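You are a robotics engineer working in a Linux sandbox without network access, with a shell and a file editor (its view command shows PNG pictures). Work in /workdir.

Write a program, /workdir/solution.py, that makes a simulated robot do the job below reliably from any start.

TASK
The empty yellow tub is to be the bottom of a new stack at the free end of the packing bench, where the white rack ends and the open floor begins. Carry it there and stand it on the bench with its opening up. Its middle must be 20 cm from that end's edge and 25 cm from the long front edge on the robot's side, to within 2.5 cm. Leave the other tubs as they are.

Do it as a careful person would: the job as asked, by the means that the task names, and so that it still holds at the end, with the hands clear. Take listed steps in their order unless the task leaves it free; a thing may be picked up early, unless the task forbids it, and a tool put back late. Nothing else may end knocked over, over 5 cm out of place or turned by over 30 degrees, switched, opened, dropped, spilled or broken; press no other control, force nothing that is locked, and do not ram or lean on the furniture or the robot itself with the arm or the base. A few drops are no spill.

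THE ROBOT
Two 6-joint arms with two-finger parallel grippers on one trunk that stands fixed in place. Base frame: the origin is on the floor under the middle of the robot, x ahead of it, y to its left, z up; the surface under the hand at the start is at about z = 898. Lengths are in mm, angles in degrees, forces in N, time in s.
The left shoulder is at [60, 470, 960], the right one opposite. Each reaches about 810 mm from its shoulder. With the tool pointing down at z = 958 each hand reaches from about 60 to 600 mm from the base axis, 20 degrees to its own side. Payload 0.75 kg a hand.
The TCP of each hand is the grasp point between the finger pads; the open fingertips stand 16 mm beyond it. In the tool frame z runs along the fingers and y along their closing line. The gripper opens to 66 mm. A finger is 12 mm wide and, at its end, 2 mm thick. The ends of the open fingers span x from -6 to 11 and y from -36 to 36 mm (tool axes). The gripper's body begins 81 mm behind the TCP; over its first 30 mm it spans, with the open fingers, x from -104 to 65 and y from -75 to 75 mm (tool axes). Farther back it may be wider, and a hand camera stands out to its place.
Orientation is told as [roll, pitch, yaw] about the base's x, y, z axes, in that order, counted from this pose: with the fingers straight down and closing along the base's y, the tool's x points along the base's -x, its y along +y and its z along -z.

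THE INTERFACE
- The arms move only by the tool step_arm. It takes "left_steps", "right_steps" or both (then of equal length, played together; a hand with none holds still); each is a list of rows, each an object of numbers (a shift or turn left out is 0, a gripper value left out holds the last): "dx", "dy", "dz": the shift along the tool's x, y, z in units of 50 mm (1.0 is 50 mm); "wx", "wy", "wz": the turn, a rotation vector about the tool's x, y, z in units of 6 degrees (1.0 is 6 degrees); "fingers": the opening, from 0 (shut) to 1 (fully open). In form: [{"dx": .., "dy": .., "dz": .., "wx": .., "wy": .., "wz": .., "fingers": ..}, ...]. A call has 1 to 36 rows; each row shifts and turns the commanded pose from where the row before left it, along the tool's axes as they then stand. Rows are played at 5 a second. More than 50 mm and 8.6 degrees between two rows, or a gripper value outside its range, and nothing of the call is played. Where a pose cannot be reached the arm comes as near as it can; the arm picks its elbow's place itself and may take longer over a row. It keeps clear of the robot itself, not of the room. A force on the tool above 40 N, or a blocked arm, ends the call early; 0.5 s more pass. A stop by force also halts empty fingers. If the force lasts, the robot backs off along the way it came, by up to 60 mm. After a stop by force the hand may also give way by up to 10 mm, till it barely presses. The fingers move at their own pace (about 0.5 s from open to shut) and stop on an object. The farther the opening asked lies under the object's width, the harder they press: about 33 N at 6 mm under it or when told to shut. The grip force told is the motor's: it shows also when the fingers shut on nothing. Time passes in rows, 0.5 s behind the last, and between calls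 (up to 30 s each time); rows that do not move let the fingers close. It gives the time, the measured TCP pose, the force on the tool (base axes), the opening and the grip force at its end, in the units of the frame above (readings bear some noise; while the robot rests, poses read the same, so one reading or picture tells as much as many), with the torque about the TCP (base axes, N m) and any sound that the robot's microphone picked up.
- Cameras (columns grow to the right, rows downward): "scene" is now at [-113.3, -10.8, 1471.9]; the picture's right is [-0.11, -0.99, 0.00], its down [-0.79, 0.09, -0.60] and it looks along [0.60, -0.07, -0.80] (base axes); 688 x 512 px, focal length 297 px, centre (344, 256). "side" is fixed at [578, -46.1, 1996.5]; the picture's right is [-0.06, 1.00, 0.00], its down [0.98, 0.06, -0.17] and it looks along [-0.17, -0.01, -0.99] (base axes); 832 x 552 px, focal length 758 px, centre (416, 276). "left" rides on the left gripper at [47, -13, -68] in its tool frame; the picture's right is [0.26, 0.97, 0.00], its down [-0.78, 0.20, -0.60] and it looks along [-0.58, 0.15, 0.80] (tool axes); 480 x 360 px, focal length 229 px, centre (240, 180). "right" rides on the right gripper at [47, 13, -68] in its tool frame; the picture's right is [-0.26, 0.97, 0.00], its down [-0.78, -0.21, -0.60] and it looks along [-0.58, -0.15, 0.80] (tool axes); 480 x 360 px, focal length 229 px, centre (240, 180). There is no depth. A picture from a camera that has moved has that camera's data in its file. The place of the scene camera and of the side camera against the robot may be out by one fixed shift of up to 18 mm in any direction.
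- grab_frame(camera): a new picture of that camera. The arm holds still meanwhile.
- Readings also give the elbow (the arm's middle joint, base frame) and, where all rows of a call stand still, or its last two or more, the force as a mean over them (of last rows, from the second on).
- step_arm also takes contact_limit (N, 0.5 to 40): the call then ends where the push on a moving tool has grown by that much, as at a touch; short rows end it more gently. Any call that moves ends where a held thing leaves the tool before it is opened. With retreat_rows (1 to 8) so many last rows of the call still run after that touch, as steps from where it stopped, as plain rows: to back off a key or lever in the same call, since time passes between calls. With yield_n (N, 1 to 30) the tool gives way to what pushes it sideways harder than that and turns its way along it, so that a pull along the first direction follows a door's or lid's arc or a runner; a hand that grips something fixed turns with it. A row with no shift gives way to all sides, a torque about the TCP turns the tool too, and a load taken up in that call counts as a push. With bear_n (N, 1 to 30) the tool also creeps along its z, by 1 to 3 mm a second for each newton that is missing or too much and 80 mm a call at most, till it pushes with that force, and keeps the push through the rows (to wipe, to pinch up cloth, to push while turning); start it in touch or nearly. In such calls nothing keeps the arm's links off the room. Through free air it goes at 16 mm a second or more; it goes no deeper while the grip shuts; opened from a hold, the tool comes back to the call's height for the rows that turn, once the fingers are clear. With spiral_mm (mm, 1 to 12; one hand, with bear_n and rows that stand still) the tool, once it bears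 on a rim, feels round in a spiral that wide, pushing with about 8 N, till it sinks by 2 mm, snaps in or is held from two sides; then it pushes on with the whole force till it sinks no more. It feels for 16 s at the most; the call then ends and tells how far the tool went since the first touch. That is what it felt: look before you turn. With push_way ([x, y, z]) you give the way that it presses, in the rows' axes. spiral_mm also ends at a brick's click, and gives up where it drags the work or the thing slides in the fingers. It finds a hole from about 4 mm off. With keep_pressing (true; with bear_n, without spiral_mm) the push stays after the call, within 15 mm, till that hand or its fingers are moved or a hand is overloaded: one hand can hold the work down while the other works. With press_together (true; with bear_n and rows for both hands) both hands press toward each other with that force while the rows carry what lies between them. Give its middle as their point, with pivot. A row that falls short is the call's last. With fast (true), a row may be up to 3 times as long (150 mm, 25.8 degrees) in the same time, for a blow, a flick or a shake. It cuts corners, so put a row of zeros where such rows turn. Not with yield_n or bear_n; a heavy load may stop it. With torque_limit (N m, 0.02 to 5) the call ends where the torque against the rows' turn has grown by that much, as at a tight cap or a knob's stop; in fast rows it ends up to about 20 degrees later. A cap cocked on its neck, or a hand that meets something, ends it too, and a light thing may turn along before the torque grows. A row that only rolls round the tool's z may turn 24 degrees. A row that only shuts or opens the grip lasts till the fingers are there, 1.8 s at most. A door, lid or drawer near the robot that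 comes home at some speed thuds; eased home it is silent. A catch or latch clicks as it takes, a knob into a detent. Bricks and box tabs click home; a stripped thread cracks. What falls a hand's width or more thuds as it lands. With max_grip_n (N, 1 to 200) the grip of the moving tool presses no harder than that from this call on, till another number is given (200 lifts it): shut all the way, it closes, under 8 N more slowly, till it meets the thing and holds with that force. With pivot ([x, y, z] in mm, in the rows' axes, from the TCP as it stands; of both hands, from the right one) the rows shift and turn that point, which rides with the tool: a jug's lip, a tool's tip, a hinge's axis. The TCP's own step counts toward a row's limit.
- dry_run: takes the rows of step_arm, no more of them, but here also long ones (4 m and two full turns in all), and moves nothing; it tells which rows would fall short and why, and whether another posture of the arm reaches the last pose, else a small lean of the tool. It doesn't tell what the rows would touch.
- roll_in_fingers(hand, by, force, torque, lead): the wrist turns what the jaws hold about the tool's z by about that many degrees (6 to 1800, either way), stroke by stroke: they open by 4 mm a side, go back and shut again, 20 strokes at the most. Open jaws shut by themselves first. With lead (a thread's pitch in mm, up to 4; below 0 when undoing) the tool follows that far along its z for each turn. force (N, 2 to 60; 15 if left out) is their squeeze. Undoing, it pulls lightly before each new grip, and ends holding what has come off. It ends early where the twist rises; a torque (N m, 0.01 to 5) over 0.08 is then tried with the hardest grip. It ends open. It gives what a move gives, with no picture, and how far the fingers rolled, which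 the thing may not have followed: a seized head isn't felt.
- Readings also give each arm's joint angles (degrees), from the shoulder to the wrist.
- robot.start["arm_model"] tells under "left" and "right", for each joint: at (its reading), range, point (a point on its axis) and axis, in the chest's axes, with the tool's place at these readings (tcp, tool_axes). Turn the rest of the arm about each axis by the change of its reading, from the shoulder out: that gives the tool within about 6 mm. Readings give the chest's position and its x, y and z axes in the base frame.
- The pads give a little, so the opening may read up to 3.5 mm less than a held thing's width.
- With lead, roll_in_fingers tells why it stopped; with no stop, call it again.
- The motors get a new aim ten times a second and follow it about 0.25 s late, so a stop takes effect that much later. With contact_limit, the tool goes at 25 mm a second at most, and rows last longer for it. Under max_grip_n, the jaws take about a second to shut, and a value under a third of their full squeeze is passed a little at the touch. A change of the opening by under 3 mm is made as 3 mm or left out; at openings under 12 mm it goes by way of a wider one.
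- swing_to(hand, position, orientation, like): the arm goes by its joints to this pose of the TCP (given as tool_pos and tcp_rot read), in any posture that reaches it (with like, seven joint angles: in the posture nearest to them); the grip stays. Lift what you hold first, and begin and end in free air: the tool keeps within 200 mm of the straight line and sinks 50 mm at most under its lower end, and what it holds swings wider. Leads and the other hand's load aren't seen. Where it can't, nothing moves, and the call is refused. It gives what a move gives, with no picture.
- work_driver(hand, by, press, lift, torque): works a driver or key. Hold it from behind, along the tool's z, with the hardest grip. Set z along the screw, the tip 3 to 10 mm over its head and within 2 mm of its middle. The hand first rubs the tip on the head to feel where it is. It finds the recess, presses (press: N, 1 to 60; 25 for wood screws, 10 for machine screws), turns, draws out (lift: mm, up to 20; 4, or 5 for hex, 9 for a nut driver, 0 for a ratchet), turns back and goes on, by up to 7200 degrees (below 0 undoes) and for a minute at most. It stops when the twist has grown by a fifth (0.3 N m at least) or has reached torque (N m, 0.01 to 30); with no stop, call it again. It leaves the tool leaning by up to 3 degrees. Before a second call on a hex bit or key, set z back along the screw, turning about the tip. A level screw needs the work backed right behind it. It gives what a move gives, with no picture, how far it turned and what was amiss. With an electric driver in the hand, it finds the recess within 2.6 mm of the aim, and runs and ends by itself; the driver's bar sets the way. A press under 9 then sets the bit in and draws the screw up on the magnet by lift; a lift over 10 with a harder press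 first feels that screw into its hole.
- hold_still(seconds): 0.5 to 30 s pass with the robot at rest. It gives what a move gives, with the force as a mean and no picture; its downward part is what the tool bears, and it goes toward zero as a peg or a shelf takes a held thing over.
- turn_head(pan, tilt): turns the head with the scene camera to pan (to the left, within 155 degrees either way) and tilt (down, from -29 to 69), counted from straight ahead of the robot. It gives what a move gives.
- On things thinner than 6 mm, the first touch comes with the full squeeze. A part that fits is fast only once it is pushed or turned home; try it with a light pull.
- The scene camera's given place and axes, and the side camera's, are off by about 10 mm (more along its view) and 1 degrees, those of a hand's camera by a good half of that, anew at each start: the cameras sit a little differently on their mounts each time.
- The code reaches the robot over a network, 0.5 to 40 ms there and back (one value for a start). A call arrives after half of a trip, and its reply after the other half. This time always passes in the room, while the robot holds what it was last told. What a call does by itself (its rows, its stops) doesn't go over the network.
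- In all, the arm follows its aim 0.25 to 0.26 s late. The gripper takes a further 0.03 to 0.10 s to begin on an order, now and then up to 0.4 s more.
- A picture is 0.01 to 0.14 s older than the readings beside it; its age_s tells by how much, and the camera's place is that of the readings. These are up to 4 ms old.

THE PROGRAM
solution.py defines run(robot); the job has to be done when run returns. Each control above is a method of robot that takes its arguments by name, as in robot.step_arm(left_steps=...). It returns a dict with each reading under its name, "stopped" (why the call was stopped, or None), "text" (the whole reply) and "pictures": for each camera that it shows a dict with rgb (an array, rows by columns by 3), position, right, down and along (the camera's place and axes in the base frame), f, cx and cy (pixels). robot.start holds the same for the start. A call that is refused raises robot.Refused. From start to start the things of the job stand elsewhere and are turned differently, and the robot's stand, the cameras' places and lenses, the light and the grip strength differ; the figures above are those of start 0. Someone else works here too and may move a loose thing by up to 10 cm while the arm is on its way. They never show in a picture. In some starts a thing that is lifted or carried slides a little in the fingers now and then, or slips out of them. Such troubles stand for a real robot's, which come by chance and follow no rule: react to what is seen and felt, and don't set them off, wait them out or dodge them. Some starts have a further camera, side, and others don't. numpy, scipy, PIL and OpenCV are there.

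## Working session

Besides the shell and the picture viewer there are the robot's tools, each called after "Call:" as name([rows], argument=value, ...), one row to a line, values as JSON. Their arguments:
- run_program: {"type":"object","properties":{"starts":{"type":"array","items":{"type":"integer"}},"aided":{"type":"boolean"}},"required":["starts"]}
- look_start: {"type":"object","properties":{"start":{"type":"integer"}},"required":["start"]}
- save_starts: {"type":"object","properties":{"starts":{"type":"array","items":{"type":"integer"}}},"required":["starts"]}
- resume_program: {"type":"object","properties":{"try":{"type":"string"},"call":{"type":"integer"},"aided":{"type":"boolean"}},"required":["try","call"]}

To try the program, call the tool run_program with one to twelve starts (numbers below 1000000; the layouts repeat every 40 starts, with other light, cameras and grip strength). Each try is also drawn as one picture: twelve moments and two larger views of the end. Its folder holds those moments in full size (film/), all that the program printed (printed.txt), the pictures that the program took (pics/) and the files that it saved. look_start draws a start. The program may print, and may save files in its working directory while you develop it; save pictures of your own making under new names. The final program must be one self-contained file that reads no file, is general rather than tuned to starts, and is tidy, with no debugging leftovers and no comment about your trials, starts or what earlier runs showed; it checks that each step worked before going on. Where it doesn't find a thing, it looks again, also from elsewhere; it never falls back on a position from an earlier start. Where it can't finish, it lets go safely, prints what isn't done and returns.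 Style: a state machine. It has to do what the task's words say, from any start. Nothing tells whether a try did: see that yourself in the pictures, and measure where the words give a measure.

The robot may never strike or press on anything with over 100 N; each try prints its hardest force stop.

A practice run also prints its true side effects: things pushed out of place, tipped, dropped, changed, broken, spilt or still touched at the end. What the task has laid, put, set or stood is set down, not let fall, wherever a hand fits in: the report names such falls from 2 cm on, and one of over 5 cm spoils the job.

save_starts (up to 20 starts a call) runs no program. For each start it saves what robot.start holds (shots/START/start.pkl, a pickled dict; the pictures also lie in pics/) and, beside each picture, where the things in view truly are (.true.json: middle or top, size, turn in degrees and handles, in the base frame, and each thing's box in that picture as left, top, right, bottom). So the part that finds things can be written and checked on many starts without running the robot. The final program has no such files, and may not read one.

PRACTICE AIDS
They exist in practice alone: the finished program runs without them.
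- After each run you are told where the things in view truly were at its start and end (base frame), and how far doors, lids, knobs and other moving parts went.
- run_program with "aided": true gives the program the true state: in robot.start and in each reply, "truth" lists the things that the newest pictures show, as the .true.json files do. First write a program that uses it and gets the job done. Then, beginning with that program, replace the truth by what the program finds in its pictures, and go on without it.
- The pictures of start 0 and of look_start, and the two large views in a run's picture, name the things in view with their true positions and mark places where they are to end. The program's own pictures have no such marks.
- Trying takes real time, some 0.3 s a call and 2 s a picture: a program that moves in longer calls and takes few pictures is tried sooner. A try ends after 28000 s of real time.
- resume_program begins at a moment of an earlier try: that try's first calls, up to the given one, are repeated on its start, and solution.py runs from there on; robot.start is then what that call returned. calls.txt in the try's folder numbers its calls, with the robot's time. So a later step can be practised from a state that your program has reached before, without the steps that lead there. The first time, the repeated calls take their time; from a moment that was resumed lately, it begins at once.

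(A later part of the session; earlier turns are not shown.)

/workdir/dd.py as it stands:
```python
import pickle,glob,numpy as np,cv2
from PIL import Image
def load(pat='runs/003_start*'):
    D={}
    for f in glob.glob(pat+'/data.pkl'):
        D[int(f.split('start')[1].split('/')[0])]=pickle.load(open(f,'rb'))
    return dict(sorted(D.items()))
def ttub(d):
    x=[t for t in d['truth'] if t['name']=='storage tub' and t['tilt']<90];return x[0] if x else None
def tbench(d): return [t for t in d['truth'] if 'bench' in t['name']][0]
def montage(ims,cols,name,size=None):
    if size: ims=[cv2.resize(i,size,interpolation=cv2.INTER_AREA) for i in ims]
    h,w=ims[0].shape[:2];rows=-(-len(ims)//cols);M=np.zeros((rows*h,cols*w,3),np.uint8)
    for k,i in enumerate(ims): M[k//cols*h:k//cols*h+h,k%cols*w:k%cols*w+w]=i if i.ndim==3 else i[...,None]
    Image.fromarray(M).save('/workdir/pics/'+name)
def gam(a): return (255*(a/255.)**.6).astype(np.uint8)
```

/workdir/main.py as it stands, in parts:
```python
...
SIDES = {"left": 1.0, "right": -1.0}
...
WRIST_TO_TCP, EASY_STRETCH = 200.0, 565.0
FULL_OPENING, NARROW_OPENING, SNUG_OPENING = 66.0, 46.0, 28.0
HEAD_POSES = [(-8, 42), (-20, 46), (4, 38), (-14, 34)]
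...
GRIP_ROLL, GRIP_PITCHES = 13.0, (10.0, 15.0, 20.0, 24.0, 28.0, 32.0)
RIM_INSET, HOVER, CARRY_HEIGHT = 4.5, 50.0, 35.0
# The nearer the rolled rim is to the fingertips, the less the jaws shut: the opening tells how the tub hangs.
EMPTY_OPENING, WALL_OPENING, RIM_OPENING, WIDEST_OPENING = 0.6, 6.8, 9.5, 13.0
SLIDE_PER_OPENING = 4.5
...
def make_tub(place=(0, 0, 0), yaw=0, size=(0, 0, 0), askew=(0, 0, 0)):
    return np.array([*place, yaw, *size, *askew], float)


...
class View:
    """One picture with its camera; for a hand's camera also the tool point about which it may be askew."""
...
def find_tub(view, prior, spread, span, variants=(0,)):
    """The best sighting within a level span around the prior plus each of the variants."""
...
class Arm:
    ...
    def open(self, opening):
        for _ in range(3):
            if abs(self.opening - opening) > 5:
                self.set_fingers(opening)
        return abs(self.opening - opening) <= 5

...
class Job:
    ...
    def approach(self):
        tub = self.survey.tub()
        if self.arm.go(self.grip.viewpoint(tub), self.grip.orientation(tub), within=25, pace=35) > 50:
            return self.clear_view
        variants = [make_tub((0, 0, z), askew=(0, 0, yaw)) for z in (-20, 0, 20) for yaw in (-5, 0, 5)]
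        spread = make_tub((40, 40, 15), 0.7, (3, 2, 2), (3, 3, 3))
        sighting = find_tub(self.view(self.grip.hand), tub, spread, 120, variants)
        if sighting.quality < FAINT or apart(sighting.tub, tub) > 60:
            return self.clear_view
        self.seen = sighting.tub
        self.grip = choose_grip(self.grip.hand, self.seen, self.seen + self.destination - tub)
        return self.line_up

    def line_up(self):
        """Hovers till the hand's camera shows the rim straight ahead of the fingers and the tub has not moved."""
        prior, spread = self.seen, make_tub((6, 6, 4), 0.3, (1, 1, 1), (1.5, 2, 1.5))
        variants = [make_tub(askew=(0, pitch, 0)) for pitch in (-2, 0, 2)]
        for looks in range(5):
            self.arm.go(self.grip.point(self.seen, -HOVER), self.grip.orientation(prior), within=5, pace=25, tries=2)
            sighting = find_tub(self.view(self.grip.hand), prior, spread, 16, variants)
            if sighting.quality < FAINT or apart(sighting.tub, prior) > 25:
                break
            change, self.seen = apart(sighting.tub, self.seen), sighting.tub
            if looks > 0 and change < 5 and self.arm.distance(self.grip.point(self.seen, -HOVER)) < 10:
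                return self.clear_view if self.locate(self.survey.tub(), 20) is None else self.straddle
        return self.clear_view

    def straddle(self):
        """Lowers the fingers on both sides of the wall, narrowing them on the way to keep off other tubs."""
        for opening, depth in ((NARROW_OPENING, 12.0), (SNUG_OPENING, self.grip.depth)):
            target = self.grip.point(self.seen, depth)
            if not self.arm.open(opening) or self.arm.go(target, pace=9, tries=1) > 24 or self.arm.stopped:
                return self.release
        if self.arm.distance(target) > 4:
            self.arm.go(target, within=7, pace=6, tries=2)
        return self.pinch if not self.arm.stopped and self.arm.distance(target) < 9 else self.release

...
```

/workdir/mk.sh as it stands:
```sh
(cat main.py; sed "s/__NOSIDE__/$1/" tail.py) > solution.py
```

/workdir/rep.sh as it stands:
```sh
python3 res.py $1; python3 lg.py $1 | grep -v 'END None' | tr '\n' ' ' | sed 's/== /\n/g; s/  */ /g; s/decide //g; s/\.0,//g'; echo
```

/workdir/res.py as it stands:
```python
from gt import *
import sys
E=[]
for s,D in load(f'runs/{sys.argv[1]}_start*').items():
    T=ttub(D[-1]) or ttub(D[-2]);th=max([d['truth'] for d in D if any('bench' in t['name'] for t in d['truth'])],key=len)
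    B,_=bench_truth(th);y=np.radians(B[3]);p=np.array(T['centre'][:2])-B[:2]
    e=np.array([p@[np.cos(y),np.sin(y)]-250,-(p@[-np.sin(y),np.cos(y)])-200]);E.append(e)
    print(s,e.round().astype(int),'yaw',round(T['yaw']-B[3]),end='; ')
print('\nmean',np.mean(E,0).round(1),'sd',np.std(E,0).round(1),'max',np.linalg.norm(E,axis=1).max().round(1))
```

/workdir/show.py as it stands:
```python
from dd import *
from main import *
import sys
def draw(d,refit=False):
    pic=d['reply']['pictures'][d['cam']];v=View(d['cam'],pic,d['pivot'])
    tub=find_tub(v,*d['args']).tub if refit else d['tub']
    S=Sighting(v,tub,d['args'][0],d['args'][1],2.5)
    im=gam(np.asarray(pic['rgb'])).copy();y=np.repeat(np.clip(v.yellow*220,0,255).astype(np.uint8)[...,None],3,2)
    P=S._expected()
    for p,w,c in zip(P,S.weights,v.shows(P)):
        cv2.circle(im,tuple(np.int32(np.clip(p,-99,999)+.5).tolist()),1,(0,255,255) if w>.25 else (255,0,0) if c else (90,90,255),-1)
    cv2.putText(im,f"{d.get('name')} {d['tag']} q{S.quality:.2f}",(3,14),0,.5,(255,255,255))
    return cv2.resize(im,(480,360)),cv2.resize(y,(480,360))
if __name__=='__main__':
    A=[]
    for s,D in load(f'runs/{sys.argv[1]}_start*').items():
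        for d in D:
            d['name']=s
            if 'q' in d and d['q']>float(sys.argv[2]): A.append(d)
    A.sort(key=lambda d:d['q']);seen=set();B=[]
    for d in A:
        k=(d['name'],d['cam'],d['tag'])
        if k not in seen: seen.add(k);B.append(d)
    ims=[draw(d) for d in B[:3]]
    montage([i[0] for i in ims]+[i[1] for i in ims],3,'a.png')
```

```bash
cd /workdir && grep -v '^  [lr] ' runs/019_start173/log.txt | head -60; echo; head -50 runs/019_start173/log.txt | grep '^  [lr] '; echo;  head -40 runs/019_start133/log.txt
cat > t14.py <<'E'
from show import *
A=[]
for s in (173,133):
    D=load(f'runs/019_start{s}')[s]
    H=[d for d in D if d['cam']=='right' and 'q' in d]
    for d in H: d['name']=s
    A+=H[:3] if s==133 else H[:6]
montage([draw(d)[0] for d in A],3,'a.png')
E
python3 t14.py
```

```text
begin 
clear_view 
measure_bench 
measure_tub 
  fit scene [401 -391 897 -5 329 210 134] [-0.2 -0.0 0.0] q0.94 m1.77 [411 -383 961 -6 0]
decide [168.7 612.6]
approach 
  fit right [396 -379 886 -6 329 211 134] [-3.5 -3.9 -3.6] q0.89 m1.66 [411 -383 961 -6 0]
line_up ('right', 28.0, '[121 403 0]', 558)
  fit right [397 -377 886 -6 329 211 134] [-3.6 -4.1 -2.2] q0.35 m0.69 [411 -383 961 -6 0]
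clear_view 
measure_tub 
  fit scene [403 -390 899 -6 330 210 134] [-0.2 -0.2 0.0] q0.94 m1.77 [411 -383 961 -6 0]
decide [169.3 612.4]
approach 
  fit right [397 -379 886 -6 330 211 134] [-3.7 -4.1 -3.5] q0.86 m1.60 [411 -383 961 -6 0]
line_up ('right', 28.0, '[120 403 0]', 558)
  fit right [398 -377 886 -6 330 211 134] [-3.6 -4.4 -2.4] q0.36 m0.67 [411 -383 961 -6 0]
clear_view 
measure_tub 
  fit scene [403 -391 898 -6 330 210 134] [-0.2 -0.2 0.0] q0.94 m1.78 [411 -383 961 -6 0]
decide [169.7 612.5]
approach 
  fit right [399 -375 887 -6 330 211 134] [-4.0 -3.2 -3.6] q0.88 m1.63 [411 -383 961 -6 0]
line_up ('right', 28.0, '[119 403 0]', 559)
  fit right [399 -377 887 -6 330 211 134] [-3.7 -3.7 -0.5] q0.54 m0.98 [411 -383 961 -6 0]
  fit right [399 -377 887 -6 330 211 134] [-3.8 -3.6 -0.8] q0.52 m0.97 [411 -383 961 -6 0]
  fit scene [405 -388 899 -6 331 211 134] [-0.0 -0.0 -0.0] q0.95 m1.77 [411 -383 961 -6 0]
straddle 
pinch 
  fit scene [401 -381 899 -3 331 211 134] [0.0 0.0 -0.0] q0.87 m1.63 [407 -375 961 -3 0]
lift 
carry 
set_down 
check_place 
  fit scene [533 22 899 -7 331 211 134] [0.0 0.0 0.0] q0.83 m1.56 [538 26 965 -8 1]
lift 
carry 
set_down 
check_place 
  fit scene [520 14 899 -3 331 211 134] [0.0 0.0 -0.0] q0.82 m1.56 [525 16 964 -5 2]
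release 
withdraw 
clear_view 
measure_tub 
  fit scene [516 11 896 -4 330 209 134] [-0.1 -0.2 -0.0] q0.95 m1.81 [525 17 961 -5 0]
decide [243.0 203.8]
approach 
  fit left [525 10 905 -4 330 211 134] [-1.5 3.1 0.1] q0.76 m1.49 [525 17 961 -5 0]
line_up ('left', 28.0, '[7 3 -2]', 552)
  fit left [524 7 904 -4 330 211 133] [-1.5 2.0 0.5] q0.85 m1.54 [525 17 961 -5 0]
  fit left [526 7 906 -4 330 211 134] [-1.2 4.1 0.4] q0.86 m1.53 [525 17 961 -5 0]
  fit scene [518 13 899 -4 330 210 134] [-0.0 -0.0 0.0] q0.93 m1.75 [525 17 961 -5 0]
straddle 
pinch 
  fit scene [518 5 899 -4 330 210 134] [-0.0 -0.0 0.0] q0.90 m1.71 [525 9 961 -5 0]
lift 
carry 
set_down 
check_place 

  l 3.0 [395 470 1106] F17 op 66.1 [434 -311 961 -6 0] (-0.1, 0.3, -0.1)  
  l 4.7 [256 564 1149] F14 op 66.1 [434 -311 961 -6 0] (-0.2, 0.1, 0.1)  
  r 5.6 [330 -256 1105] F17 op 66.1 [434 -311 961 -6 0] (-0.2, 0.5, 0.0)  
  r 7.9 [252 -559 1144] F10 op 66.1 [411 -383 961 -6 0] (1.0, 0.4, 0.0)  
  r 12.9 [188 -414 1145] F11 op 66.1 [411 -383 961 -6 0] (15.5, -27.5, -13.3)  
  r 15.3 [336 -485 1061] F13 op 66.1 [411 -383 961 -6 0] (18.3, -22.5, -10.4)  
  r 16.3 [335 -486 1089] F13 op 66.1 [411 -383 961 -6 0] (18.5, -22.6, -10.3)  
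  r 18.2 [251 -561 1151] F15 op 66.1 [411 -383 961 -6 0] (0.9, -0.5, -0.2)  
  r 20.9 [192 -413 1139] F12 op 66.1 [411 -383 961 -6 0] (14.8, -27.3, -12.8)  
  r 23.4 [336 -483 1060] F12 op 66.1 [411 -383 961 -6 0] (18.4, -22.5, -10.4)  
  r 24.4 [338 -484 1088] F14 op 66.1 [411 -383 961 -6 0] (18.5, -22.7, -10.3)  
  r 26.3 [251 -561 1151] F16 op 66.1 [411 -383 961 -6 0] (1.0, -0.6, 0.2)  
  r 29.0 [194 -418 1140] F12 op 66.1 [411 -383 961 -6 0] (15.3, -27.0, -13.0)  
  r 31.4 [334 -478 1062] F13 op 66.1 [411 -383 961 -6 0] (19.0, -22.9, -10.6)  
  r 32.3 [340 -480 1064] F13 op 66.1 [411 -383 961 -6 0] (19.0, -23.0, -10.6)  
  r 33.3 [340 -482 1064] F12 op 66.1 [411 -383 961 -6 0] (18.9, -23.1, -10.7)  
  r 34.6 [340 -482 1064] F10 op 46.1 [411 -383 961 -6 0] (18.9, -23.2, -10.5)  
  r 36.7 [373 -475 1015] F8 op 46.1 [411 -383 961 -6 0] (18.8, -24.0, -10.8)  
  r 37.8 [373 -474 1014] F7 op 28.1 [411 -383 961 -6 0] (18.8, -24.0, -10.7)  
  r 39.1 [382 -471 996] F7 op 28.1 [411 -383 961 -6 0] (18.7, -24.0, -10.8)  

begin 
clear_view 
  l 3.1 [287 31 1108] F11 op 66.1 [434 -311 961 -6 0] (0.2, 0.2, -0.1)  
  l 6.8 [250 560 1142] F15 op 66.1 [434 -311 961 -6 0] (-1.3, 0.0, 0.3)  
  r 9.4 [247 -559 1148] F10 op 66.1 [434 -311 961 -6 0] (1.0, 0.1, 0.0)  
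measure_bench 
measure_tub 
  fit scene [411 -306 904 -6 327 213 136] [-0.1 0.2 0.0] q0.91 m1.74 [434 -311 961 -6 0]
decide [182.8 541.0]
approach 
  r 14.6 [188 -335 1149] F5 op 66.1 [434 -311 961 -6 0] (16.6, -31.1, -14.6)  
  fit right [385 -306 900 -6 328 214 136] [1.7 -2.4 -2.6] q0.69 m1.25 [434 -311 961 -6 0]
line_up ('right', 28.0, '[101 333 0]', 555)
  r 16.9 [326 -408 1075] F7 op 66.1 [434 -311 961 -6 0] (13.0, -25.2, -9.1)  
  r 17.9 [326 -412 1076] F13 op 66.1 [434 -311 961 -6 0] (13.0, -25.0, -9.1)  
  fit right [386 -300 901 -6 328 213 136] [1.3 -1.8 -0.5] q0.78 m1.41 [434 -311 961 -6 0]
  r 18.9 [327 -408 1079] F13 op 66.1 [434 -311 961 -6 0] (13.0, -25.0, -9.3)  
  fit right [386 -300 900 -6 328 213 136] [1.2 -1.7 -0.6] q0.81 m1.46 [434 -311 961 -6 0]
  fit scene [413 -305 902 -6 328 214 136] [-0.0 0.0 -0.0] q0.90 m1.74 [434 -311 961 -6 0]
straddle 
  r 20.3 [327 -409 1080] F13 op 46.1 [434 -311 961 -6 0] (12.9, -24.9, -9.3)  
  r 22.4 [360 -396 1032] F8 op 46.1 [434 -311 961 -6 0] (13.1, -25.5, -9.4)  
  r 23.6 [360 -396 1030] F8 op 28.1 [434 -309 961 -6 0] (12.9, -25.7, -9.4)  
  r 24.9 [366 -394 1012] F8 op 28.1 [434 -309 961 -6 0] (13.0, -25.9, -9.3)  
pinch 
  r 26.0 [366 -393 1012] F4 op 7.8 [434 -299 961 -6 0] (13.9, -25.5, -11.1)  
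  r 27.1 [367 -393 1010] F4 op 27.8 [434 -299 961 -6 0] (13.3, -25.6, -9.3)  
  r 28.5 [373 -392 1001] F9 op 27.8 [434 -299 961 -6 0] (13.3, -25.5, -9.4)  
  r 29.6 [374 -391 1001] F9 op 5.8 [434 -297 962 -6 0] (14.5, -25.1, -11.7)  
  fit scene [414 -291 902 -6 328 214 136] [0.0 0.0 -0.0] q0.83 m1.57 [434 -297 962 -6 0]
lift 
  r 31.5 [371 -392 1023] F9 op 5.8 [429 -301 969 -4 5] (13.1, -23.6, -10.1)  
  r 32.6 [372 -392 1035] F14 op 5.5 [425 -303 975 -2 8] (12.3, -23.9, -8.9)  
carry 
  r 33.5 [375 -384 1041] F16 op 5.5 [428 -294 982 -1 8] (12.5, -24.6, -8.8)  
  r 34.7 [378 -370 1037] F16 op 5.5 [431 -279 978 -1 8] (12.2, -24.2, -8.7)  
  r 36.0 [386 -342 1035] F15 op 5.5 [439 -249 977 -1 8] (12.1, -24.2, -8.7)  
  r 37.9 [411 -275 1036] F18 op 5.8 [463 -178 980 0 7] (12.1, -24.5, -8.7)  
  r 39.8 [433 -209 1036] F19 op 5.8 [484 -110 981 0 7] (11.9, -24.5, -8.6)  
  r 41.8 [452 -142 1037] F22 op 5.8 [504 -41 982 0 7] (11.7, -24.5, -8.5)  
```

View /workdir/pics/a.png

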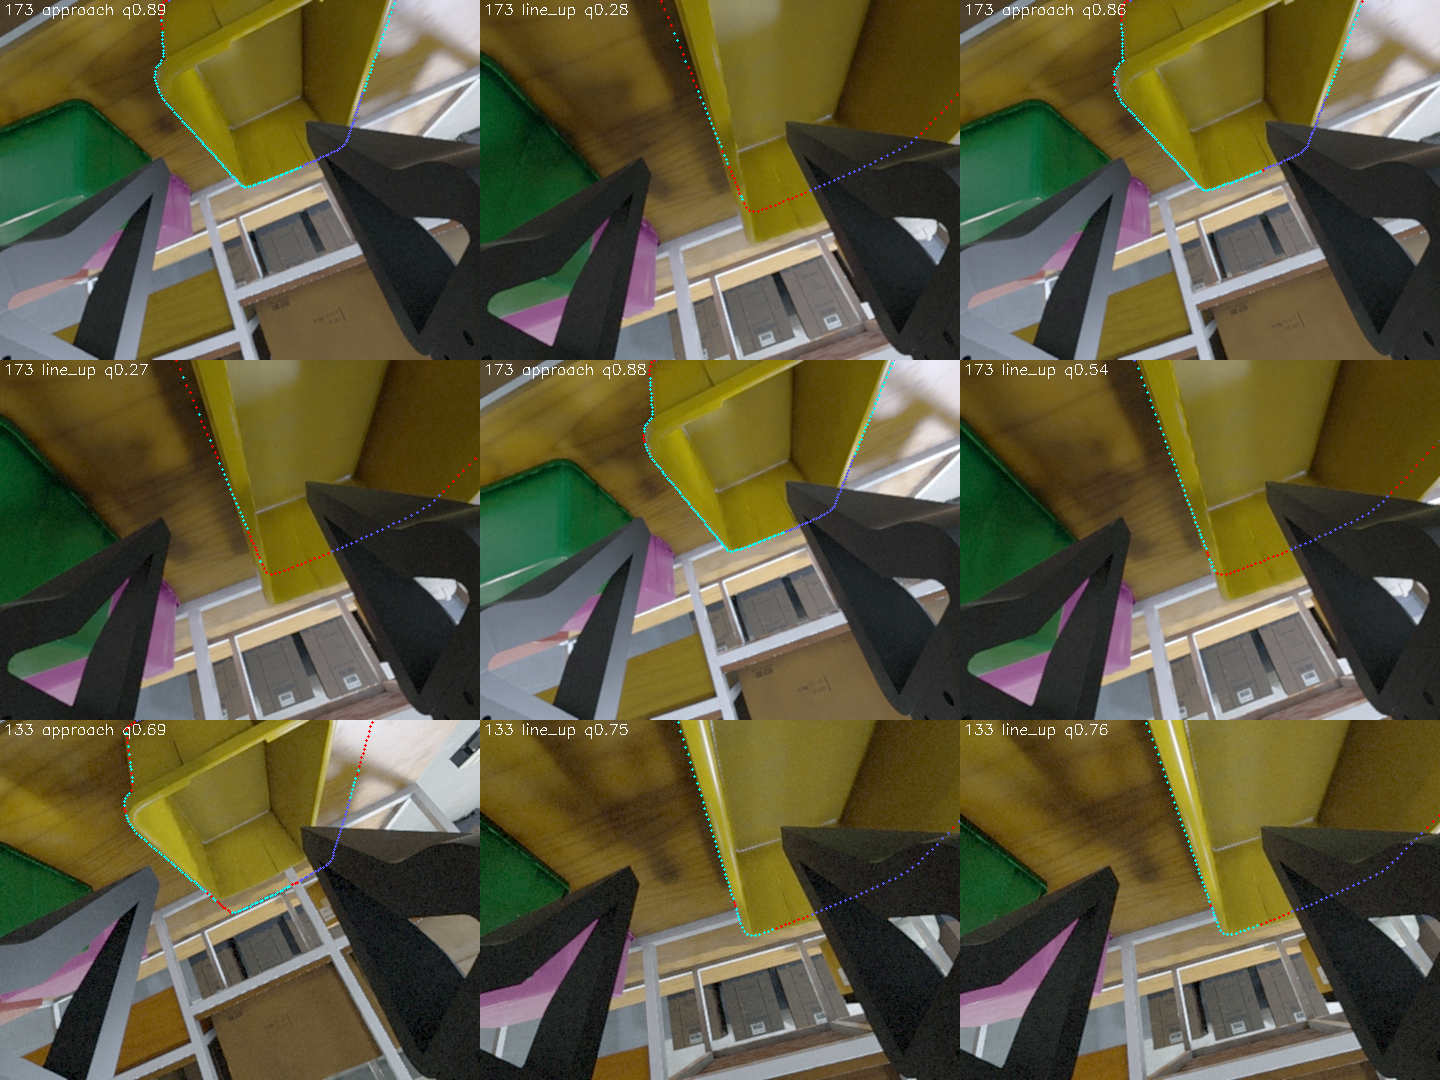

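```bash
cd /workdir && cat > t15.py <<'E'
from dd import *
from main import *
from multiprocessing import Pool
import time
np.set_printoptions(suppress=True,linewidth=220)
def job(f):
    D=pickle.load(open(f,'rb'));out=[];seen=None;n=0
    for d in D:
        if 'q' not in d or d['cam'] not in SIDES: continue
        v=View(d['cam'],d['reply']['pictures'][d['cam']],d['pivot'])
        if d['tag']=='approach':
            t=time.process_time()
            variants=[make_tub((0,0,z),askew=(0,p,yaw)) for z in (-20,0,20) for p in (-8,-4,0,4,8) for yaw in (-5,0,5)]
            S=find_tub(v,d['args'][0],make_tub((40,40,15),0.7,(3,2,2),(3,4,3)),120,variants);seen=S.tub;n=0
            out.append((f,'A',d['cam'],d['q'],S.quality,d['tub'],S.tub,d['args'][0],time.process_time()-t))
        elif n==0:
            n=1;t=time.process_time()
            S=find_tub(v,seen,make_tub((6,6,4),0.3,(1,1,1),(2,4,2.5)),16,[make_tub(askew=(0,a,b)) for a in range(-10,11,2) for b in (-3,0,3)])
            out.append((f,'H',d['cam'],d['q'],S.quality,d['tub'],S.tub,seen,time.process_time()-t))
    return out
if __name__=='__main__':
    F=sorted(glob.glob('runs/019_*/data.pkl')+glob.glob('runs/009_*/data.pkl')+glob.glob('runs/010_*/data.pkl'))
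    R=sum(Pool(4).map(job,F),[]);pickle.dump(R,open('t15.pkl','wb'))
    I=[0,1,2,7,8,9]
    for r in R:
        if abs(r[3]-r[4])>.08 or np.abs(r[5]-r[6])[:3].max()>6 or (r[1]=='H' and np.abs(r[6]-r[7])[7:].max()>3.5):
            print(r[0][5:-9],r[1],r[2][0],'%.2f %.2f'%(r[3],r[4]),r[5][I].round(1),r[6][I].round(1),r[7][I].round(1))
    for k in 'AH':
        for c in SIDES:
            X=np.array([(r[6]-r[7])[I] for r in R if r[1]==k and r[2]==c and r[4]>.5]);print(k,c,len(X),X.mean(0).round(1),X.std(0).round(1),X.min(0).round(1),X.max(0).round(1))
        print(np.mean([r[8] for r in R if r[1]==k]))
E
nproc; time OMP_NUM_THREADS=1 OPENBLAS_NUM_THREADS=1 python3 t15.py
```

```text
2
009_start15 H r 0.01 0.20 [ 508.8 -108.1  892.    -2.2   -0.8   -0.2] [ 507.3 -108.7  889.8   -0.9   -8.6   -0.6] [ 508.9 -108.   892.1   -2.2   -0.9   -0.2]
009_start46 H r 0.04 0.32 [ 469.6 -420.9  894.6   -2.2    1.7    0.7] [ 469.  -421.7  892.3   -1.    -4.9    1.9] [ 469.7 -419.8  894.5   -2.3    1.8    0.7]
009_start53 H r 0.04 0.17 [ 421.3 -319.8  881.3   -3.2   -4.6   -1.9] [ 420.7 -320.5  880.4   -3.    -8.    -2.1] [ 421.3 -320.3  881.2   -3.    -4.9   -1.8]
009_start53 H r 0.54 0.84 [ 516.2 -270.8  885.6   -5.    -4.5    0.1] [ 517.6 -271.8  887.5   -5.     0.6    0.8] [ 515.7 -279.4  885.7   -4.5   -4.    -1.8]
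010_start41 H r 0.01 0.21 [ 486.4 -327.8  898.7   -0.6   -0.8   -1.6] [ 487.7 -328.7  900.2   -0.     3.8   -1.4] [ 486.6 -327.   898.9   -0.6   -0.7   -1.7]
010_start49 H r 0.77 0.87 [ 478.4 -320.6  912.8    2.4   -1.1   -0.1] [ 479.7 -320.7  914.1    2.    -1.6   -1.3] [ 479.7 -326.8  914.5    2.4    0.5    0.2]
010_start51 H l 0.13 0.14 [498.8 -16.4 905.6   2.3   2.6   2.5] [499.8 -16.2 906.8   2.9  10.1   2. ] [497.6 -14.9 904.4   2.3   2.3   2.5]
010_start57 H r 0.01 0.14 [ 612.2 -295.8  906.8   -0.9    2.3   -0.8] [ 614.3 -297.   909.3   -1.2   12.7   -0.4] [ 612.1 -295.6  906.6   -0.9    2.4   -0.8]
019_start133 A r 0.69 0.87 [ 385.3 -305.6  899.6    1.7   -2.4   -2.6] [ 421.  -325.   876.4    0.1   -5.9   -1.4] [ 413.1 -304.5  901.6    0.     0.     0. ]
019_start133 H r 0.78 0.85 [ 386.4 -300.4  900.6    1.3   -1.8   -0.5] [ 423.5 -308.6  877.6   -3.3    0.8    0.1] [ 421.  -325.   876.4    0.1   -5.9   -1.4]
019_start173 H r 0.35 0.84 [ 396.6 -376.6  885.7   -3.6   -4.1   -2.2] [ 398.3 -377.3  888.2   -4.1    4.5    0.2] [ 396.4 -378.5  885.9   -3.5   -4.    -3.6]
019_start173 H r 0.36 0.86 [ 397.6 -377.1  886.    -3.6   -4.4   -2.4] [ 399.3 -377.7  888.7   -4.4    4.2    0.3] [ 397.5 -378.8  886.4   -3.6   -4.1   -3.5]
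019_start173 H r 0.54 0.91 [ 398.6 -376.5  887.1   -3.7   -3.7   -0.5] [ 399.9 -378.2  889.4   -4.3    4.1    0.5] [ 398.8 -374.5  887.4   -3.9   -3.3   -3.5]
019_start202 H r 0.91 0.90 [ 480.7 -273.6  898.4   -2.8    1.9   -0.7] [ 478.9 -273.4  895.9   -2.7    2.8   -0.5] [ 477.7 -272.1  894.6   -2.3   -1.4   -2.2]
019_start259 H r 0.69 0.88 [ 474.1 -234.4  903.     3.9    0.2   -1. ] [ 475.4 -234.6  904.4    3.5   -0.4   -2.1] [ 476.3 -239.7  905.     3.6    2.2    0.3]
019_start259 A l 0.79 0.75 [488.4  -1.5 911.2  -3.4   1.6   0.3] [485.6   7.1 901.2  -0.3   4.1   0.8] [482.2  22.1 901.2   0.    0.    0. ]
019_start259 H l 0.80 0.81 [488.3  -1.  911.1  -3.5   1.4   0.9] [486.7   1.9 901.4  -0.2   4.9   1.1] [485.6   7.1 901.2  -0.3   4.1   0.8]
A left 33 [-6.2 -6.4 -2.   0.2  1.1  1.4] [10.9 11.2  7.4  1.2  1.6  1.1] [-29.4 -26.5 -16.9  -2.4  -2.5  -0.8] [13.5 23.7 16.9  3.   4.7  3.7]
A right 46 [-2.4  0.8 -4.1 -1.  -0.2 -0.7] [12.6 11.2  8.9  1.9  2.2  1.6] [-35.9 -27.1 -25.2  -4.5  -5.9  -4.4] [20.9 22.4 14.7  3.6  3.3  1.8]
0.3246299510253165
H left 32 [ 0.2 -0.8  0.2  0.1  0.3 -0.4] [0.4 4.  0.3 0.5 0.8 0.6] [-0.4 -5.8 -0.4 -1.3 -1.5 -1.5] [ 1.4 14.5  0.7  1.   2.   1.6]
H right 38 [ 0.5  3.1  0.5 -0.1  1.1  0.3] [0.7 4.  0.7 0.7 2.8 1.5] [-1.1 -3.7 -0.7 -3.4 -3.2 -2.3] [ 2.5 16.4  2.4  0.9  8.4  4.1]
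0.1122472763797469
real	0m18.777s
user	0m35.105s
sys	0m1.254s
```

```bash
cd /workdir && cp main.py main_v3.py && python3 - <<'E'
s=open('main.py').read()
def rep(a,b):
    global s
    assert s.count(a)==1,a
    s=s.replace(a,b)
rep("""        variants = [make_tub((0, 0, z), askew=(0, 0, yaw)) for z in (-20, 0, 20) for yaw in (-5, 0, 5)]
        spread = make_tub((40, 40, 15), 0.7, (3, 2, 2), (3, 3, 3))
""","""        variants = [make_tub((0, 0, z), askew=(0, pitch, yaw))
                    for z in (-20, 0, 20) for pitch in range(-8, 9, 4) for yaw in (-5, 0, 5)]
        spread = make_tub((40, 40, 15), 0.7, (3, 2, 2), (3, 4, 3))
""")
rep("""make_tub((6, 6, 4), 0.3, (1, 1, 1), (1.5, 2, 1.5))
        variants = [make_tub(askew=(0, pitch, 0)) for pitch in (-2, 0, 2)]
""","""make_tub((6, 6, 4), 0.3, (1, 1, 1), (1.5, 4, 2.5))
        variants = [make_tub(askew=(0, pitch, yaw)) for pitch in range(-10, 11, 2) for yaw in (-3, 0, 3)]
""")
rep("FULL_OPENING, NARROW_OPENING, SNUG_OPENING = 66.0, 46.0, 28.0","FULL_OPENING, ROOMY_OPENING, NARROW_OPENING, SNUG_OPENING = 66.0, 58.0, 46.0, 28.0")
rep("RIM_INSET, HOVER, CARRY_HEIGHT = 4.5,","RIM_INSET, HOVER, CARRY_HEIGHT = 2.5,")
rep("0.6, 6.8, 9.5, 13.0","0.6, 5.6, 9.5, 13.0")
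rep("((NARROW_OPENING, 12.0), (SNUG_OPENING","((ROOMY_OPENING, 8.0), (SNUG_OPENING")
open('main.py','w').write(s)
E
sh mk.sh False; sh rep.sh 019
```

```text
80 [-8  1] yaw 0; 132 [-5 -1] yaw 0; 133 [0 0] yaw 0; 168 [-5 -6] yaw 0; 172 [-6 -2] yaw 0; 173 [0 0] yaw -1; 202 [-3  0] yaw -1; 207 [0 1] yaw -2; 246 [-5 -3] yaw -1; 259 [1 4] yaw 1; 285 [ -6 -10] yaw 1; 296 [-4 -4] yaw -1; 
mean [-3.4 -1.6] sd [2.8 3.4] max 11.3

019_start132 [272.7 525.8] (right, 24 [-34 191 0], 561) qsc90 83 89 90 sc90 sc85 ^ sc93 pinch[0 4 1] op5.0 h33-40 tilt1 op4.8 dz1 rel[ 0 -1] F30 [249.1 331.7] (left, 15 [-7 131 -1], 553) q84 74 68 sc89 sc88 ^ CHECK sc89 sc96 pinch[1 4 1] op2.5 h18-35 tilt3 op2.6 dz0 rel[0 0] F31 [249.1 199.6] 
019_start133 [182.8 541.0] (right, 28 [101 333 0], 555) qsc91 69 78 81 sc90 sc83 ^ CHECK sc82 ^ CHECK sc86 sc95 pinch[ 0 14 0] op5.8 h16-23 tilt8 op6.4 dz0 rel[0 0] F30 [246.7 201.8] 
019_start168 [200.2 695.9] (right, 20 [-2 381 -0], 559) qsc98 96 91 87 sc98 sc95 ^ sc98 pinch[0 6 0] op5.3 h39-48 tilt2 op3.7 dz1 rel[0 0] F30 [202.2 310.3] (left, 15 [47 110 -0], 563) q89 82 81 sc96 sc90 ^ CHECK sc88 sc97 pinch[ 2 -15 0] op3.7 h23-37 tilt3 op3.2 dz1 rel[0 0] F30 [249.8 196.8] 
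019_start172 [274.2 528.3] (right, 28 [-36 192 -1], 559) qsc81 72 90 89 sc80 sc71 ^ sc87 pinch[1 1 0] op3.1 h32-37 tilt2 op3.1 dz0 rel[0 0] F31 [249.3 332.3] (left, 15 [-8 132 1], 565) q85 79 76 sc89 sc85 ^ CHECK sc86 sc87 pinch[ 3 -15 1] op2.9 h16-38 tilt3 op2.9 dz1 rel[0 0] F33 [249.5 198.9] 
019_start173 [168.7 612.6] (right, 28 [121 403 0], 558) qsc94 89 35 sc94 F17 [169.3 612.4] (right, 28 [120 403 0], 558) q86 36 sc94 F16 [169.7 612.5] (right, 28 [119 403 0], 559) q88 54 52 sc95 sc87 ^ CHECK sc83 ^ CHECK sc82 sc95 pinch[-4 8 3] op2.9 h13-41 tilt6 op2.5 dz3 rel[0 1] F32 [243.0 203.8] (left, 28 [7 3 -2], 552) q76 85 86 sc93 sc90 ^ CHECK sc89 sc94 pinch[ 0 -8 0] op6.5 h33-37 tilt1 op6.5 dz1 rel[0 0] F29 [249.4 200.0] 
019_start202 [235.9 508.0] (right, 24 [13 308 -0], 562) qsc92 91 91 90 sc93 sc85 ^ CHECK sc88 sc95 pinch[0 1 0] op3.7 h34-38 tilt2 op3.6 dz0 rel[0 0] F31 [252.5 201.3] 
019_start207 [200.9 467.9] (right, 20 [-18 150 -0], 560) qsc97 94 92 91 sc97 sc90 ^ sc97 pinch[ 0 -2 0] op3.3 h35-37 tilt1 op3.3 dz1 rel[0 0] F30 [199.0 324.9] (left, 15 [37 130 -0], 563) q94 87 87 sc96 sc92 ^ CHECK sc91 sc97 pinch[ 1 -1 1] op2.6 h16-32 tilt4 op2.4 dz2 rel[0 0] F37 [248.6 202.5] 
019_start246 [216.8 671.1] (right, 24 [37 434 0], 559) qsc98 90 90 88 sc98 sc94 ^ sc98 pinch[ 0 10 0] op4.3 h33-46 tilt3 op4.0 dz0 rel[-1 0] F25 [202.3 249.6] (left, 24 [53 43 -1], 562) q92 92 92 sc98 sc90 ^ CHECK sc90 sc98 pinch[ 0 -5 0] op5.0 h33-34 tilt1 op5.0 dz0 rel[-1 0] F27 [246.7 199.5] 
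019_start259 [190.8 532.1] (right, 20 [9 241 1], 565) qsc93 85 69 76 sc94 sc88 ^ sc96 pinch[ 2 -8 -1] op3.5 h31-42 tilt3 op3.2 dz1 rel[ 0 -1] F34 [219.7 296.8] (left, 20 [20 99 -1], 562) q79 80 84 sc94 sc93 ^ CHECK sc89 sc96 pinch[ 2 -6 0] op3.9 h20-34 tilt3 op3.7 dz2 rel[-1 2] F30 [247.5 200.5] 
019_start285 [239.4 621.5] (right, 24 [-0 314 -0], 559) qsc94 88 86 88 sc93 sc89 ^ sc95 pinch[0 5 0] op4.8 h28-36 tilt3 op4.8 dz0 rel[0 0] F30 [222.3 304.0] (left, 20 [32 103 -0], 560) q92 83 83 sc93 sc88 ^ CHECK sc90 sc96 pinch[ 1 -7 1] op2.8 h16-34 tilt3 op2.8 dz0 rel[0 0] F31 [250.0 193.5] 
019_start296 [248.5 601.2] (right, 24 [18 277 -1], 563) qsc93 93 88 92 sc93 sc88 ^ sc97 pinch[0 3 0] op4.2 h34-39 tilt1 op4.2 dz1 rel[ 0 -1] F28 [242.9 313.8] (left, 20 [14 113 -1], 564) q89 78 84 sc97 sc90 ^ CHECK sc88 ^ CHECK sc86 sc97 pinch[-1 -6 0] op4.6 h17-44 tilt3 op3.0 dz3 rel[0 1] F29 [250.0 202.4] 
019_start80 [209.2 625.3] (right, 20 [6 262 0], 558) qsc66 70 85 89 sc69 sc64 ^ sc76 pinch[0 1 0] op3.6 h30-37 tilt2 op3.6 dz0 rel[0 0] F27 [220.4 357.2] (left, 15 [24 158 0], 564) q83 70 62 sc74 sc72 ^ CHECK sc80 ^ CHECK sc82 sc88 pinch[ 2 -3 0] op2.9 h16-43 tilt4 op2.9 dz0 rel[ 0 -1] F29 [248.7 200.8] 
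```

Call:
run_program(starts=[173,133,53,168,172,44,6,11,14,213,124,126], aided=true)

```text
start 173: the program ran to its end; ended at 63 s after 55 calls; force stops 0; side effects: none; picture: runs/020_start173/film.png
truly, at the start (base frame, mm): storage tub middle [434.0, -311.0, 961.0], turned -6.0 degrees; packing bench top [475.0, -666.0, 894.0], turned -96.0 degrees
truly, at the end (base frame, mm): storage tub middle [527.0, 18.0, 961.0], turned -4.0 degrees; packing bench top [475.0, -666.0, 894.0], turned -96.0 degrees; storage tub middle [359.0, -792.0, 961.0], turned -102.0 degrees

start 133: the program ran to its end; ended at 66 s after 53 calls; force stops 0; side effects: none; picture: runs/020_start133/film.png
truly, at the start (base frame, mm): storage tub middle [434.0, -311.0, 961.0], turned -6.0 degrees; packing bench top [475.0, -666.0, 894.0], turned -96.0 degrees
truly, at the end (base frame, mm): storage tub middle [530.0, 21.0, 961.0], turned -4.0 degrees; packing bench top [475.0, -666.0, 894.0], turned -96.0 degrees; storage tub middle [359.0, -792.0, 961.0], turned -102.0 degrees

start 53: the program ran to its end; ended at 77 s after 63 calls; force stops 0; side effects: none; picture: runs/020_start53/film.png
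truly, at the start (base frame, mm): storage tub middle [434.0, -311.0, 961.0], turned -6.0 degrees; packing bench top [475.0, -666.0, 894.0], turned -96.0 degrees
truly, at the end (base frame, mm): storage tub middle [530.0, 23.0, 961.0], turned -5.0 degrees; packing bench top [475.0, -666.0, 894.0], turned -96.0 degrees; storage tub middle [359.0, -792.0, 961.0], turned -102.0 degrees

start 168: the program ran to its end; ended at 109 s after 91 calls; force stops 0; side effects: none; picture: runs/020_start168/film.png
truly, at the start (base frame, mm): storage tub middle [494.0, -369.0, 960.0], turned 1.0 degrees; packing bench top [563.0, -574.0, 892.0], turned -89.0 degrees
truly, at the end (base frame, mm): storage tub middle [540.0, 115.0, 960.0], turned 1.0 degrees; packing bench top [563.0, -574.0, 892.0], turned -89.0 degrees; storage tub middle [462.0, -712.0, 960.0], turned -96.0 degrees

start 172: the program ran to its end; ended at 105 s after 88 calls; force stops 0; side effects: none; picture: runs/020_start172/film.png
truly, at the start (base frame, mm): storage tub middle [544.0, -171.0, 956.0], turned 3.0 degrees; packing bench top [561.0, -538.0, 890.0], turned -87.0 degrees
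truly, at the end (base frame, mm): storage tub middle [505.0, 149.0, 956.0], turned 2.0 degrees; packing bench top [561.0, -538.0, 890.0], turned -87.0 degrees; storage tub middle [467.0, -681.0, 956.0], turned -93.0 degrees

start 44: the program ran to its end; ended at 96 s after 78 calls; force stops 0; side effects: none; picture: runs/020_start44/film.png
truly, at the start (base frame, mm): storage tub middle [529.0, -389.0, 961.0], turned 0.0 degrees; packing bench top [563.0, -615.0, 895.0], turned -90.0 degrees
truly, at the end (base frame, mm): storage tub middle [545.0, 84.0, 961.0], turned -1.0 degrees; packing bench top [563.0, -615.0, 895.0], turned -90.0 degrees; storage tub middle [461.0, -751.0, 961.0], turned -97.0 degrees

start 6: the program ran to its end; ended at 113 s after 96 calls; force stops 0; side effects: none; picture: runs/020_start6/film.png
truly, at the start (base frame, mm): storage tub middle [472.0, -410.0, 964.0], turned -7.0 degrees; packing bench top [490.0, -627.0, 894.0], turned -97.0 degrees; storage tub middle [372.0, -751.0, 964.0], turned -104.0 degrees
truly, at the end (base frame, mm): storage tub middle [561.0, 60.0, 964.0], turned -7.0 degrees; packing bench top [490.0, -627.0, 894.0], turned -97.0 degrees; storage tub middle [372.0, -751.0, 964.0], turned -104.0 degrees

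start 11: the program ran to its end; ended at 99 s after 83 calls; force stops 0; side effects: none; picture: runs/020_start11/film.png
truly, at the start (base frame, mm): storage tub middle [512.0, -233.0, 971.0], turned -2.0 degrees; packing bench top [513.0, -621.0, 905.0], turned -92.0 degrees; storage tub middle [407.0, -754.0, 971.0], turned -98.0 degrees; storage tub middle [645.0, -782.0, 971.0], turned 84.0 degrees; storage tub middle [377.0, -1170.0, 971.0], turned 87.0 degrees
truly, at the end (base frame, mm): storage tub middle [514.0, 72.0, 971.0], turned -3.0 degrees; packing bench top [513.0, -621.0, 905.0], turned -92.0 degrees; storage tub middle [407.0, -754.0, 971.0], turned -98.0 degrees

start 14: the program ran to its end; ended at 142 s after 119 calls; force stops 0; side effects: none; picture: runs/020_start14/film.png
truly, at the start (base frame, mm): storage tub middle [585.0, -147.0, 975.0], turned -4.0 degrees; packing bench top [548.0, -532.0, 908.0], turned -94.0 degrees; storage tub middle [436.0, -661.0, 975.0], turned -101.0 degrees; storage tub middle [673.0, -698.0, 975.0], turned 82.0 degrees
truly, at the end (base frame, mm): storage tub middle [586.0, 154.0, 975.0], turned -5.0 degrees; packing bench top [548.0, -532.0, 908.0], turned -94.0 degrees; storage tub middle [436.0, -661.0, 975.0], turned -101.0 degrees

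start 213: the program ran to its end; ended at 125 s after 103 calls; force stops 0; side effects: none; picture: runs/020_start213/film.png
truly, at the start (base frame, mm): storage tub middle [434.0, -311.0, 961.0], turned -6.0 degrees; packing bench top [475.0, -666.0, 894.0], turned -96.0 degrees
truly, at the end (base frame, mm): storage tub middle [534.0, 26.0, 961.0], turned -6.0 degrees; packing bench top [475.0, -666.0, 894.0], turned -96.0 degrees; storage tub middle [359.0, -792.0, 961.0], turned -102.0 degrees

start 124: the program ran to its end; ended at 147 s after 121 calls; force stops 0; side effects: none; picture: runs/020_start124/film.png
truly, at the start (base frame, mm): storage tub middle [529.0, -388.0, 961.0], turned 0.0 degrees; packing bench top [564.0, -615.0, 895.0], turned -90.0 degrees; storage tub middle [461.0, -751.0, 961.0], turned -97.0 degrees; storage tub middle [443.0, -1167.0, 961.0], turned 89.0 degrees
truly, at the end (base frame, mm):

start 126: the program ran to its end; ended at 117 s after 97 calls; force stops 0; side effects: none; picture: runs/020_start126/film.png
truly, at the start (base frame, mm): storage tub middle [472.0, -410.0, 964.0], turned -7.0 degrees; storage tub middle [372.0, -751.0, 964.0], turned -104.0 degrees
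truly, at the end (base frame, mm): storage tub middle [555.0, 59.0, 964.0], turned -8.0 degrees; packing bench top [490.0, -627.0, 894.0], turned -97.0 degrees; storage tub middle [372.0, -751.0, 964.0], turned -104.0 degrees
```

```bash
cd /workdir && sh rep.sh 020; tail -40 runs/020_start124/log.txt; cat runs/020_start124/printed.txt
```

```text
6 [ 0 -1] yaw 0; 11 [-6 -3] yaw -2; 14 [3 2] yaw -1; 44 [ -5 -10] yaw -1; 53 [-1 -2] yaw 0; 
020_start11 [253.6 508.3] (right, 20 [-22 254 -0], 554) qsc96 si87 90 03 sc97 si83 F19 [195.0 480.4] (right, 20 [37 222 0], 557) q92 92 92 sc94 sc89 ^ sc98 si90 pinch[ 1 -3 -1] op2.9 h28-39 tilt3 op2.9 dz1 rel[0 0] F31 [227.0 260.6] (left, 15 [25 60 -0], 553) q92 86 86 sc98 sc88 ^ CHECK sc88 sc96 si89 pinch[0 0 0] op4.6 h22-32 tilt3 op4.1 dz2 rel[0 0] F27 [244.8 199.5] 
020_start124 [229.0 665.8] (right, 24 [-3 382 0], 563) qsc97 si94 91 16 sc96 si92 F18 [245.4 757.9] (right, 24 [-20 472 -0], 558) q86 73 79 sc96 sc94 ^ sc96 si85 !IndexError('list index out of range') F36 [220.7 285.7] (left, 24 [29 86 -2], 564) q90 83 90 sc93 sc94 ^ CHECK sc91 sc97 si90 !IndexError('list index out of range') F34 [242.2 193.4] (left, 20 [8 -7 1], 557) q91 87 88 sc95 sc89 ^ CHECK sc90 sc97 si89 !IndexError('list index out of range') F30 [248.2 199.5] 
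020_start126 [217.4 674.3] (right, 15 [34 413 0], 553) qsc98 si92 91 23 sc98 si92 F14 [272.8 706.1] (right, 15 [-18 447 -0], 559) q90 90 90 sc98 sc94 ^ sc97 si88 pinch[0 1 0] op3.2 h29-43 tilt2 op3.2 dz0 rel[-1 0] F25 [201.4 271.8] (left, 24 [57 65 0], 560) q93 90 91 sc97 sc91 ^ CHECK sc97 ^ CHECK sc96 sc98 si94 pinch[1 2 0] op4.1 h33-35 tilt1 op9.2 dz0 rel[0 1] F29 [243.6 200.7] 
020_start133 [183.4 541.7] (right, 28 [100 333 0], 554) qsc91 87 72 88 sc91 sc83 ^ CHECK sc80 ^ CHECK sc86 sc95 pinch[0 2 0] op3.5 h28-34 tilt5 op2.6 dz2 rel[0 0] F34 [246.6 202.6] 
020_start14 [271.0 501.0] (right, 24 [-61 144 -0], 557) qsc98 si91 87 10 sc98 si88 F24 [202.4 433.3] (right, 24 [3 72 0], 556) q88 89 92 sc92 sc90 ^ sc98 si89 pinch[0 3 0] op4.3 h32-34 tilt1 op3.9 dz0 rel[0 0] F30 [197.9 364.3] (left, 28 [64 160 -0], 559) q92 88 91 sc95 sc90 ^ CHECK sc88 ^ CHECK sc86 sc96 si90 pinch[0 0 0] op3.5 h16-34 tilt4 op3.5 dz6 rel[0 1] F28 [241.4 203.4] (left, 24 [9 3 -1], 551) q93 91 91 sc96 sc87 ^ CHECK sc88 sc97 si91 pinch[ 0 -3 -1] op3.5 h34-34 tilt1 op3.5 dz0 rel[0 0] F27 [246.8 200.2] 
020_start168 [196.1 687.0] (right, 20 [2 387 -0], 561) qsc98 si91 95 87 87 sc98 sc98 si89 F29 [266.0 708.2] (right, 20 [-69 404 -0], 559) q94 77 87 sc98 sc95 ^ sc98 si91 pinch[0 3 0] op5.3 h28-51 tilt3 op3.9 dz1 rel[0 0] F29 [197.7 305.3] (left, 15 [52 106 -1], 557) q91 80 82 sc94 sc89 ^ CHECK sc89 sc97 si88 pinch[ 0 -7 0] op4.4 h17-35 tilt4 op4.6 dz0 rel[0 0] F28 [248.5 200.9] 
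020_start172 [268.5 523.4] (right, 28 [-30 198 -0], 563) qsc84 si79 77 86 87 sc77 sc72 ^ sc85 si82 pinch[ 0 -1 1] op3.4 h34-43 tilt2 op3.4 dz1 rel[0 0] F31 [245.8 323.7] (left, 15 [-3 124 -1], 555) q85 46 46 sc82 sc88 si79 F30 [240.0 254.9] (left, 10 [7 55 -1], 533) q88 84 83 sc88 sc82 ^ CHECK sc84 sc86 si83 pinch[ 2 -9 2] op2.9 h18-33 tilt3 op2.7 dz0 rel[0 0] F25 [251.1 202.2] 
020_start173 [187.2 540.1] (right, 28 [96 332 -0], 557) qsc93 si86 87 67 86 sc94 sc82 ^ CHECK sc85 ^ CHECK sc85 sc96 si83 pinch[0 1 0] op3.4 h27-34 tilt5 op2.5 dz2 rel[0 1] F34 [244.8 204.9] 
020_start213 [184.1 542.3] (right, 10 [49 313 0], 551) qsc98 94 85 92 sc97 sc92 ^ sc98 pinch[-2 4 1] op2.6 h11-34 tilt8 op5.2 dz2 rel[0 0] F31 [182.7 510.7] (right, 10 [47 283 -1], 553) q95 71 91 sc98 sc93 ^ sc97 pinch[-3 4 2] op2.3 h30-35 tilt4 op2.1 dz0 rel[0 0] F33 [203.8 221.7] (left, 24 [48 17 2], 555) q91 91 91 sc97 sc89 ^ CHECK sc91 sc98 pinch[ 0 -3 0] op4.7 h33-35 tilt1 op4.4 dz1 rel[0 1] F27 [251.1 199.6] 
020_start44 [232.8 675.3] (right, 24 [-9 402 0], 560) qsc98 si90 92 76 77 sc97 sc90 ^ sc97 si94 pinch[ 0 -6 0] op4.2 h25-44 tilt4 op4.1 dz0 rel[0 0] F34 [218.6 270.7] (left, 20 [31 71 -0], 553) q89 87 86 sc92 sc90 ^ CHECK sc89 sc97 si91 pinch[ 0 -6 0] op2.9 h17-30 tilt4 op2.9 dz3 rel[-1 1] F30 [245.8 193.6] 
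020_start53 [185.2 541.0] (right, 28 [100 332 -0], 557) qsc98 si86 96 84 91 sc98 sc91 ^ CHECK sc88 ^ CHECK sc86 ^ sc97 si89 pinch[0 1 0] op3.1 h29-36 tilt4 op2.7 dz0 rel[-1 -1] F35 [247.9 199.5] 
020_start6 [212.6 667.9] (right, 10 [14 409 0], 549) qsc95 si88 84 88 87 sc94 sc92 ^ sc98 si78 pinch[-4 1 2] op3.8 h32-45 tilt3 op3.8 dz1 rel[ 0 -1] F26 [177.7 272.3] (left, 24 [80 64 0], 556) q89 57 59 60 sc86 sc97 si81 F18 [186.1 183.9] (left, 24 [62 -23 -1], 553) q89 83 82 sc95 sc89 ^ CHECK sc90 sc97 si80 pinch[-1 0 0] op3.0 h32-35 tilt2 op3.0 dz0 rel[0 0] F27 [246.2 198.4] 
  l 117.4 [517 186 1063] F9 op 65.7  (-14.4, -18.1, 5.6)  
  fit left [543 73 888 -1 318 210 129] [0.4 0.1 -1.7] q0.88 m1.56 
  fit scene [542 96 895 -1 318 210 129] [0.0 -0.0 0.0] q0.95 m1.84 
straddle 
  l 118.8 [517 186 1063] F5 op 57.8  (-14.4, -18.1, 5.6)  
  l 121.0 [535 174 1015] F9 op 57.8  (-14.8, -18.5, 5.7)  
  l 122.1 [534 174 1014] F10 op 27.7  (-14.9, -18.5, 5.8)  
  l 123.7 [543 168 987] F9 op 27.7  (-15.0, -18.4, 5.9)  
pinch 
  l 124.8 [544 169 986] F7 op 2.3  (-14.8, -18.5, 5.7)  
  l 125.7 [543 168 987] F16 op 2.3  (-12.1, -18.5, 5.6)  
  fit scene [544 90 895 0 318 210 129] [0.0 0.0 0.0] q0.89 m1.71 
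lift 
  l 127.6 [542 170 1010] F27 op 2.3  (-10.3, -18.1, 4.4)  
  l 128.7 [543 169 1024] F29 op 2.3  (-10.3, -18.2, 4.4)  
carry 
  l 129.6 [547 166 1022] F30 op 2.3  (-10.3, -18.3, 4.2)  
set_down 
  l 131.2 [550 168 999] F11 op 2.3  (-10.3, -18.4, 4.2)  
  l 132.3 [551 170 991] F22 op 2.3  (-10.8, -18.2, 5.0)  
  l 133.4 [549 170 987] F25 op 2.6  (-11.4, -18.2, 6.0)  
  l 134.6 [549 170 986] F27 op 2.6  (-11.9, -18.6, 6.3)  
  l 135.7 [549 170 986] F25 op 2.6  (-12.2, -19.1, 6.3)  
  l 136.7 [547 170 986] F11 op 2.6  (-11.9, -18.7, 6.5)  
check_place 
  fit scene [549 92 895 1 318 210 129] [0.0 -0.0 -0.0] q0.90 m1.73 
release 
  l 138.8 [547 170 986] F4 op 45.9  (-12.1, -18.5, 6.9)  
withdraw 
  l 141.1 [512 186 1068] F10 op 45.9  (-9.6, -17.0, 4.5)  
  l 142.2 [510 187 1093] F14 op 45.9  (-10.0, -17.5, 4.6)  
clear_view 
  l 145.4 [248 563 1155] F7 op 45.9  (-2.2, 0.6, 0.0)  
  l 146.5 [248 563 1155] F9 op 66.0  (-2.1, 0.7, 0.1)  
measure_tub 
  fit scene [543 87 887 0 318 208 128] [-0.2 -0.5 -0.0] q0.97 m1.87 
  fit side [555 76 888 0 319 207 128] [-0.2 -0.4 -0.0] q0.89 m1.75 
decide [248.2 199.5]
finish 
END NoneTraceback (most recent call last):
  File "/workdir/res.py", line 6, in <module>
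    B,_=bench_truth(th);y=np.radians(B[3]);p=np.array(T['centre'][:2])-B[:2]
                                                      ~^^^^^^^^^^
TypeError: 'NoneType' object is not subscriptable
```

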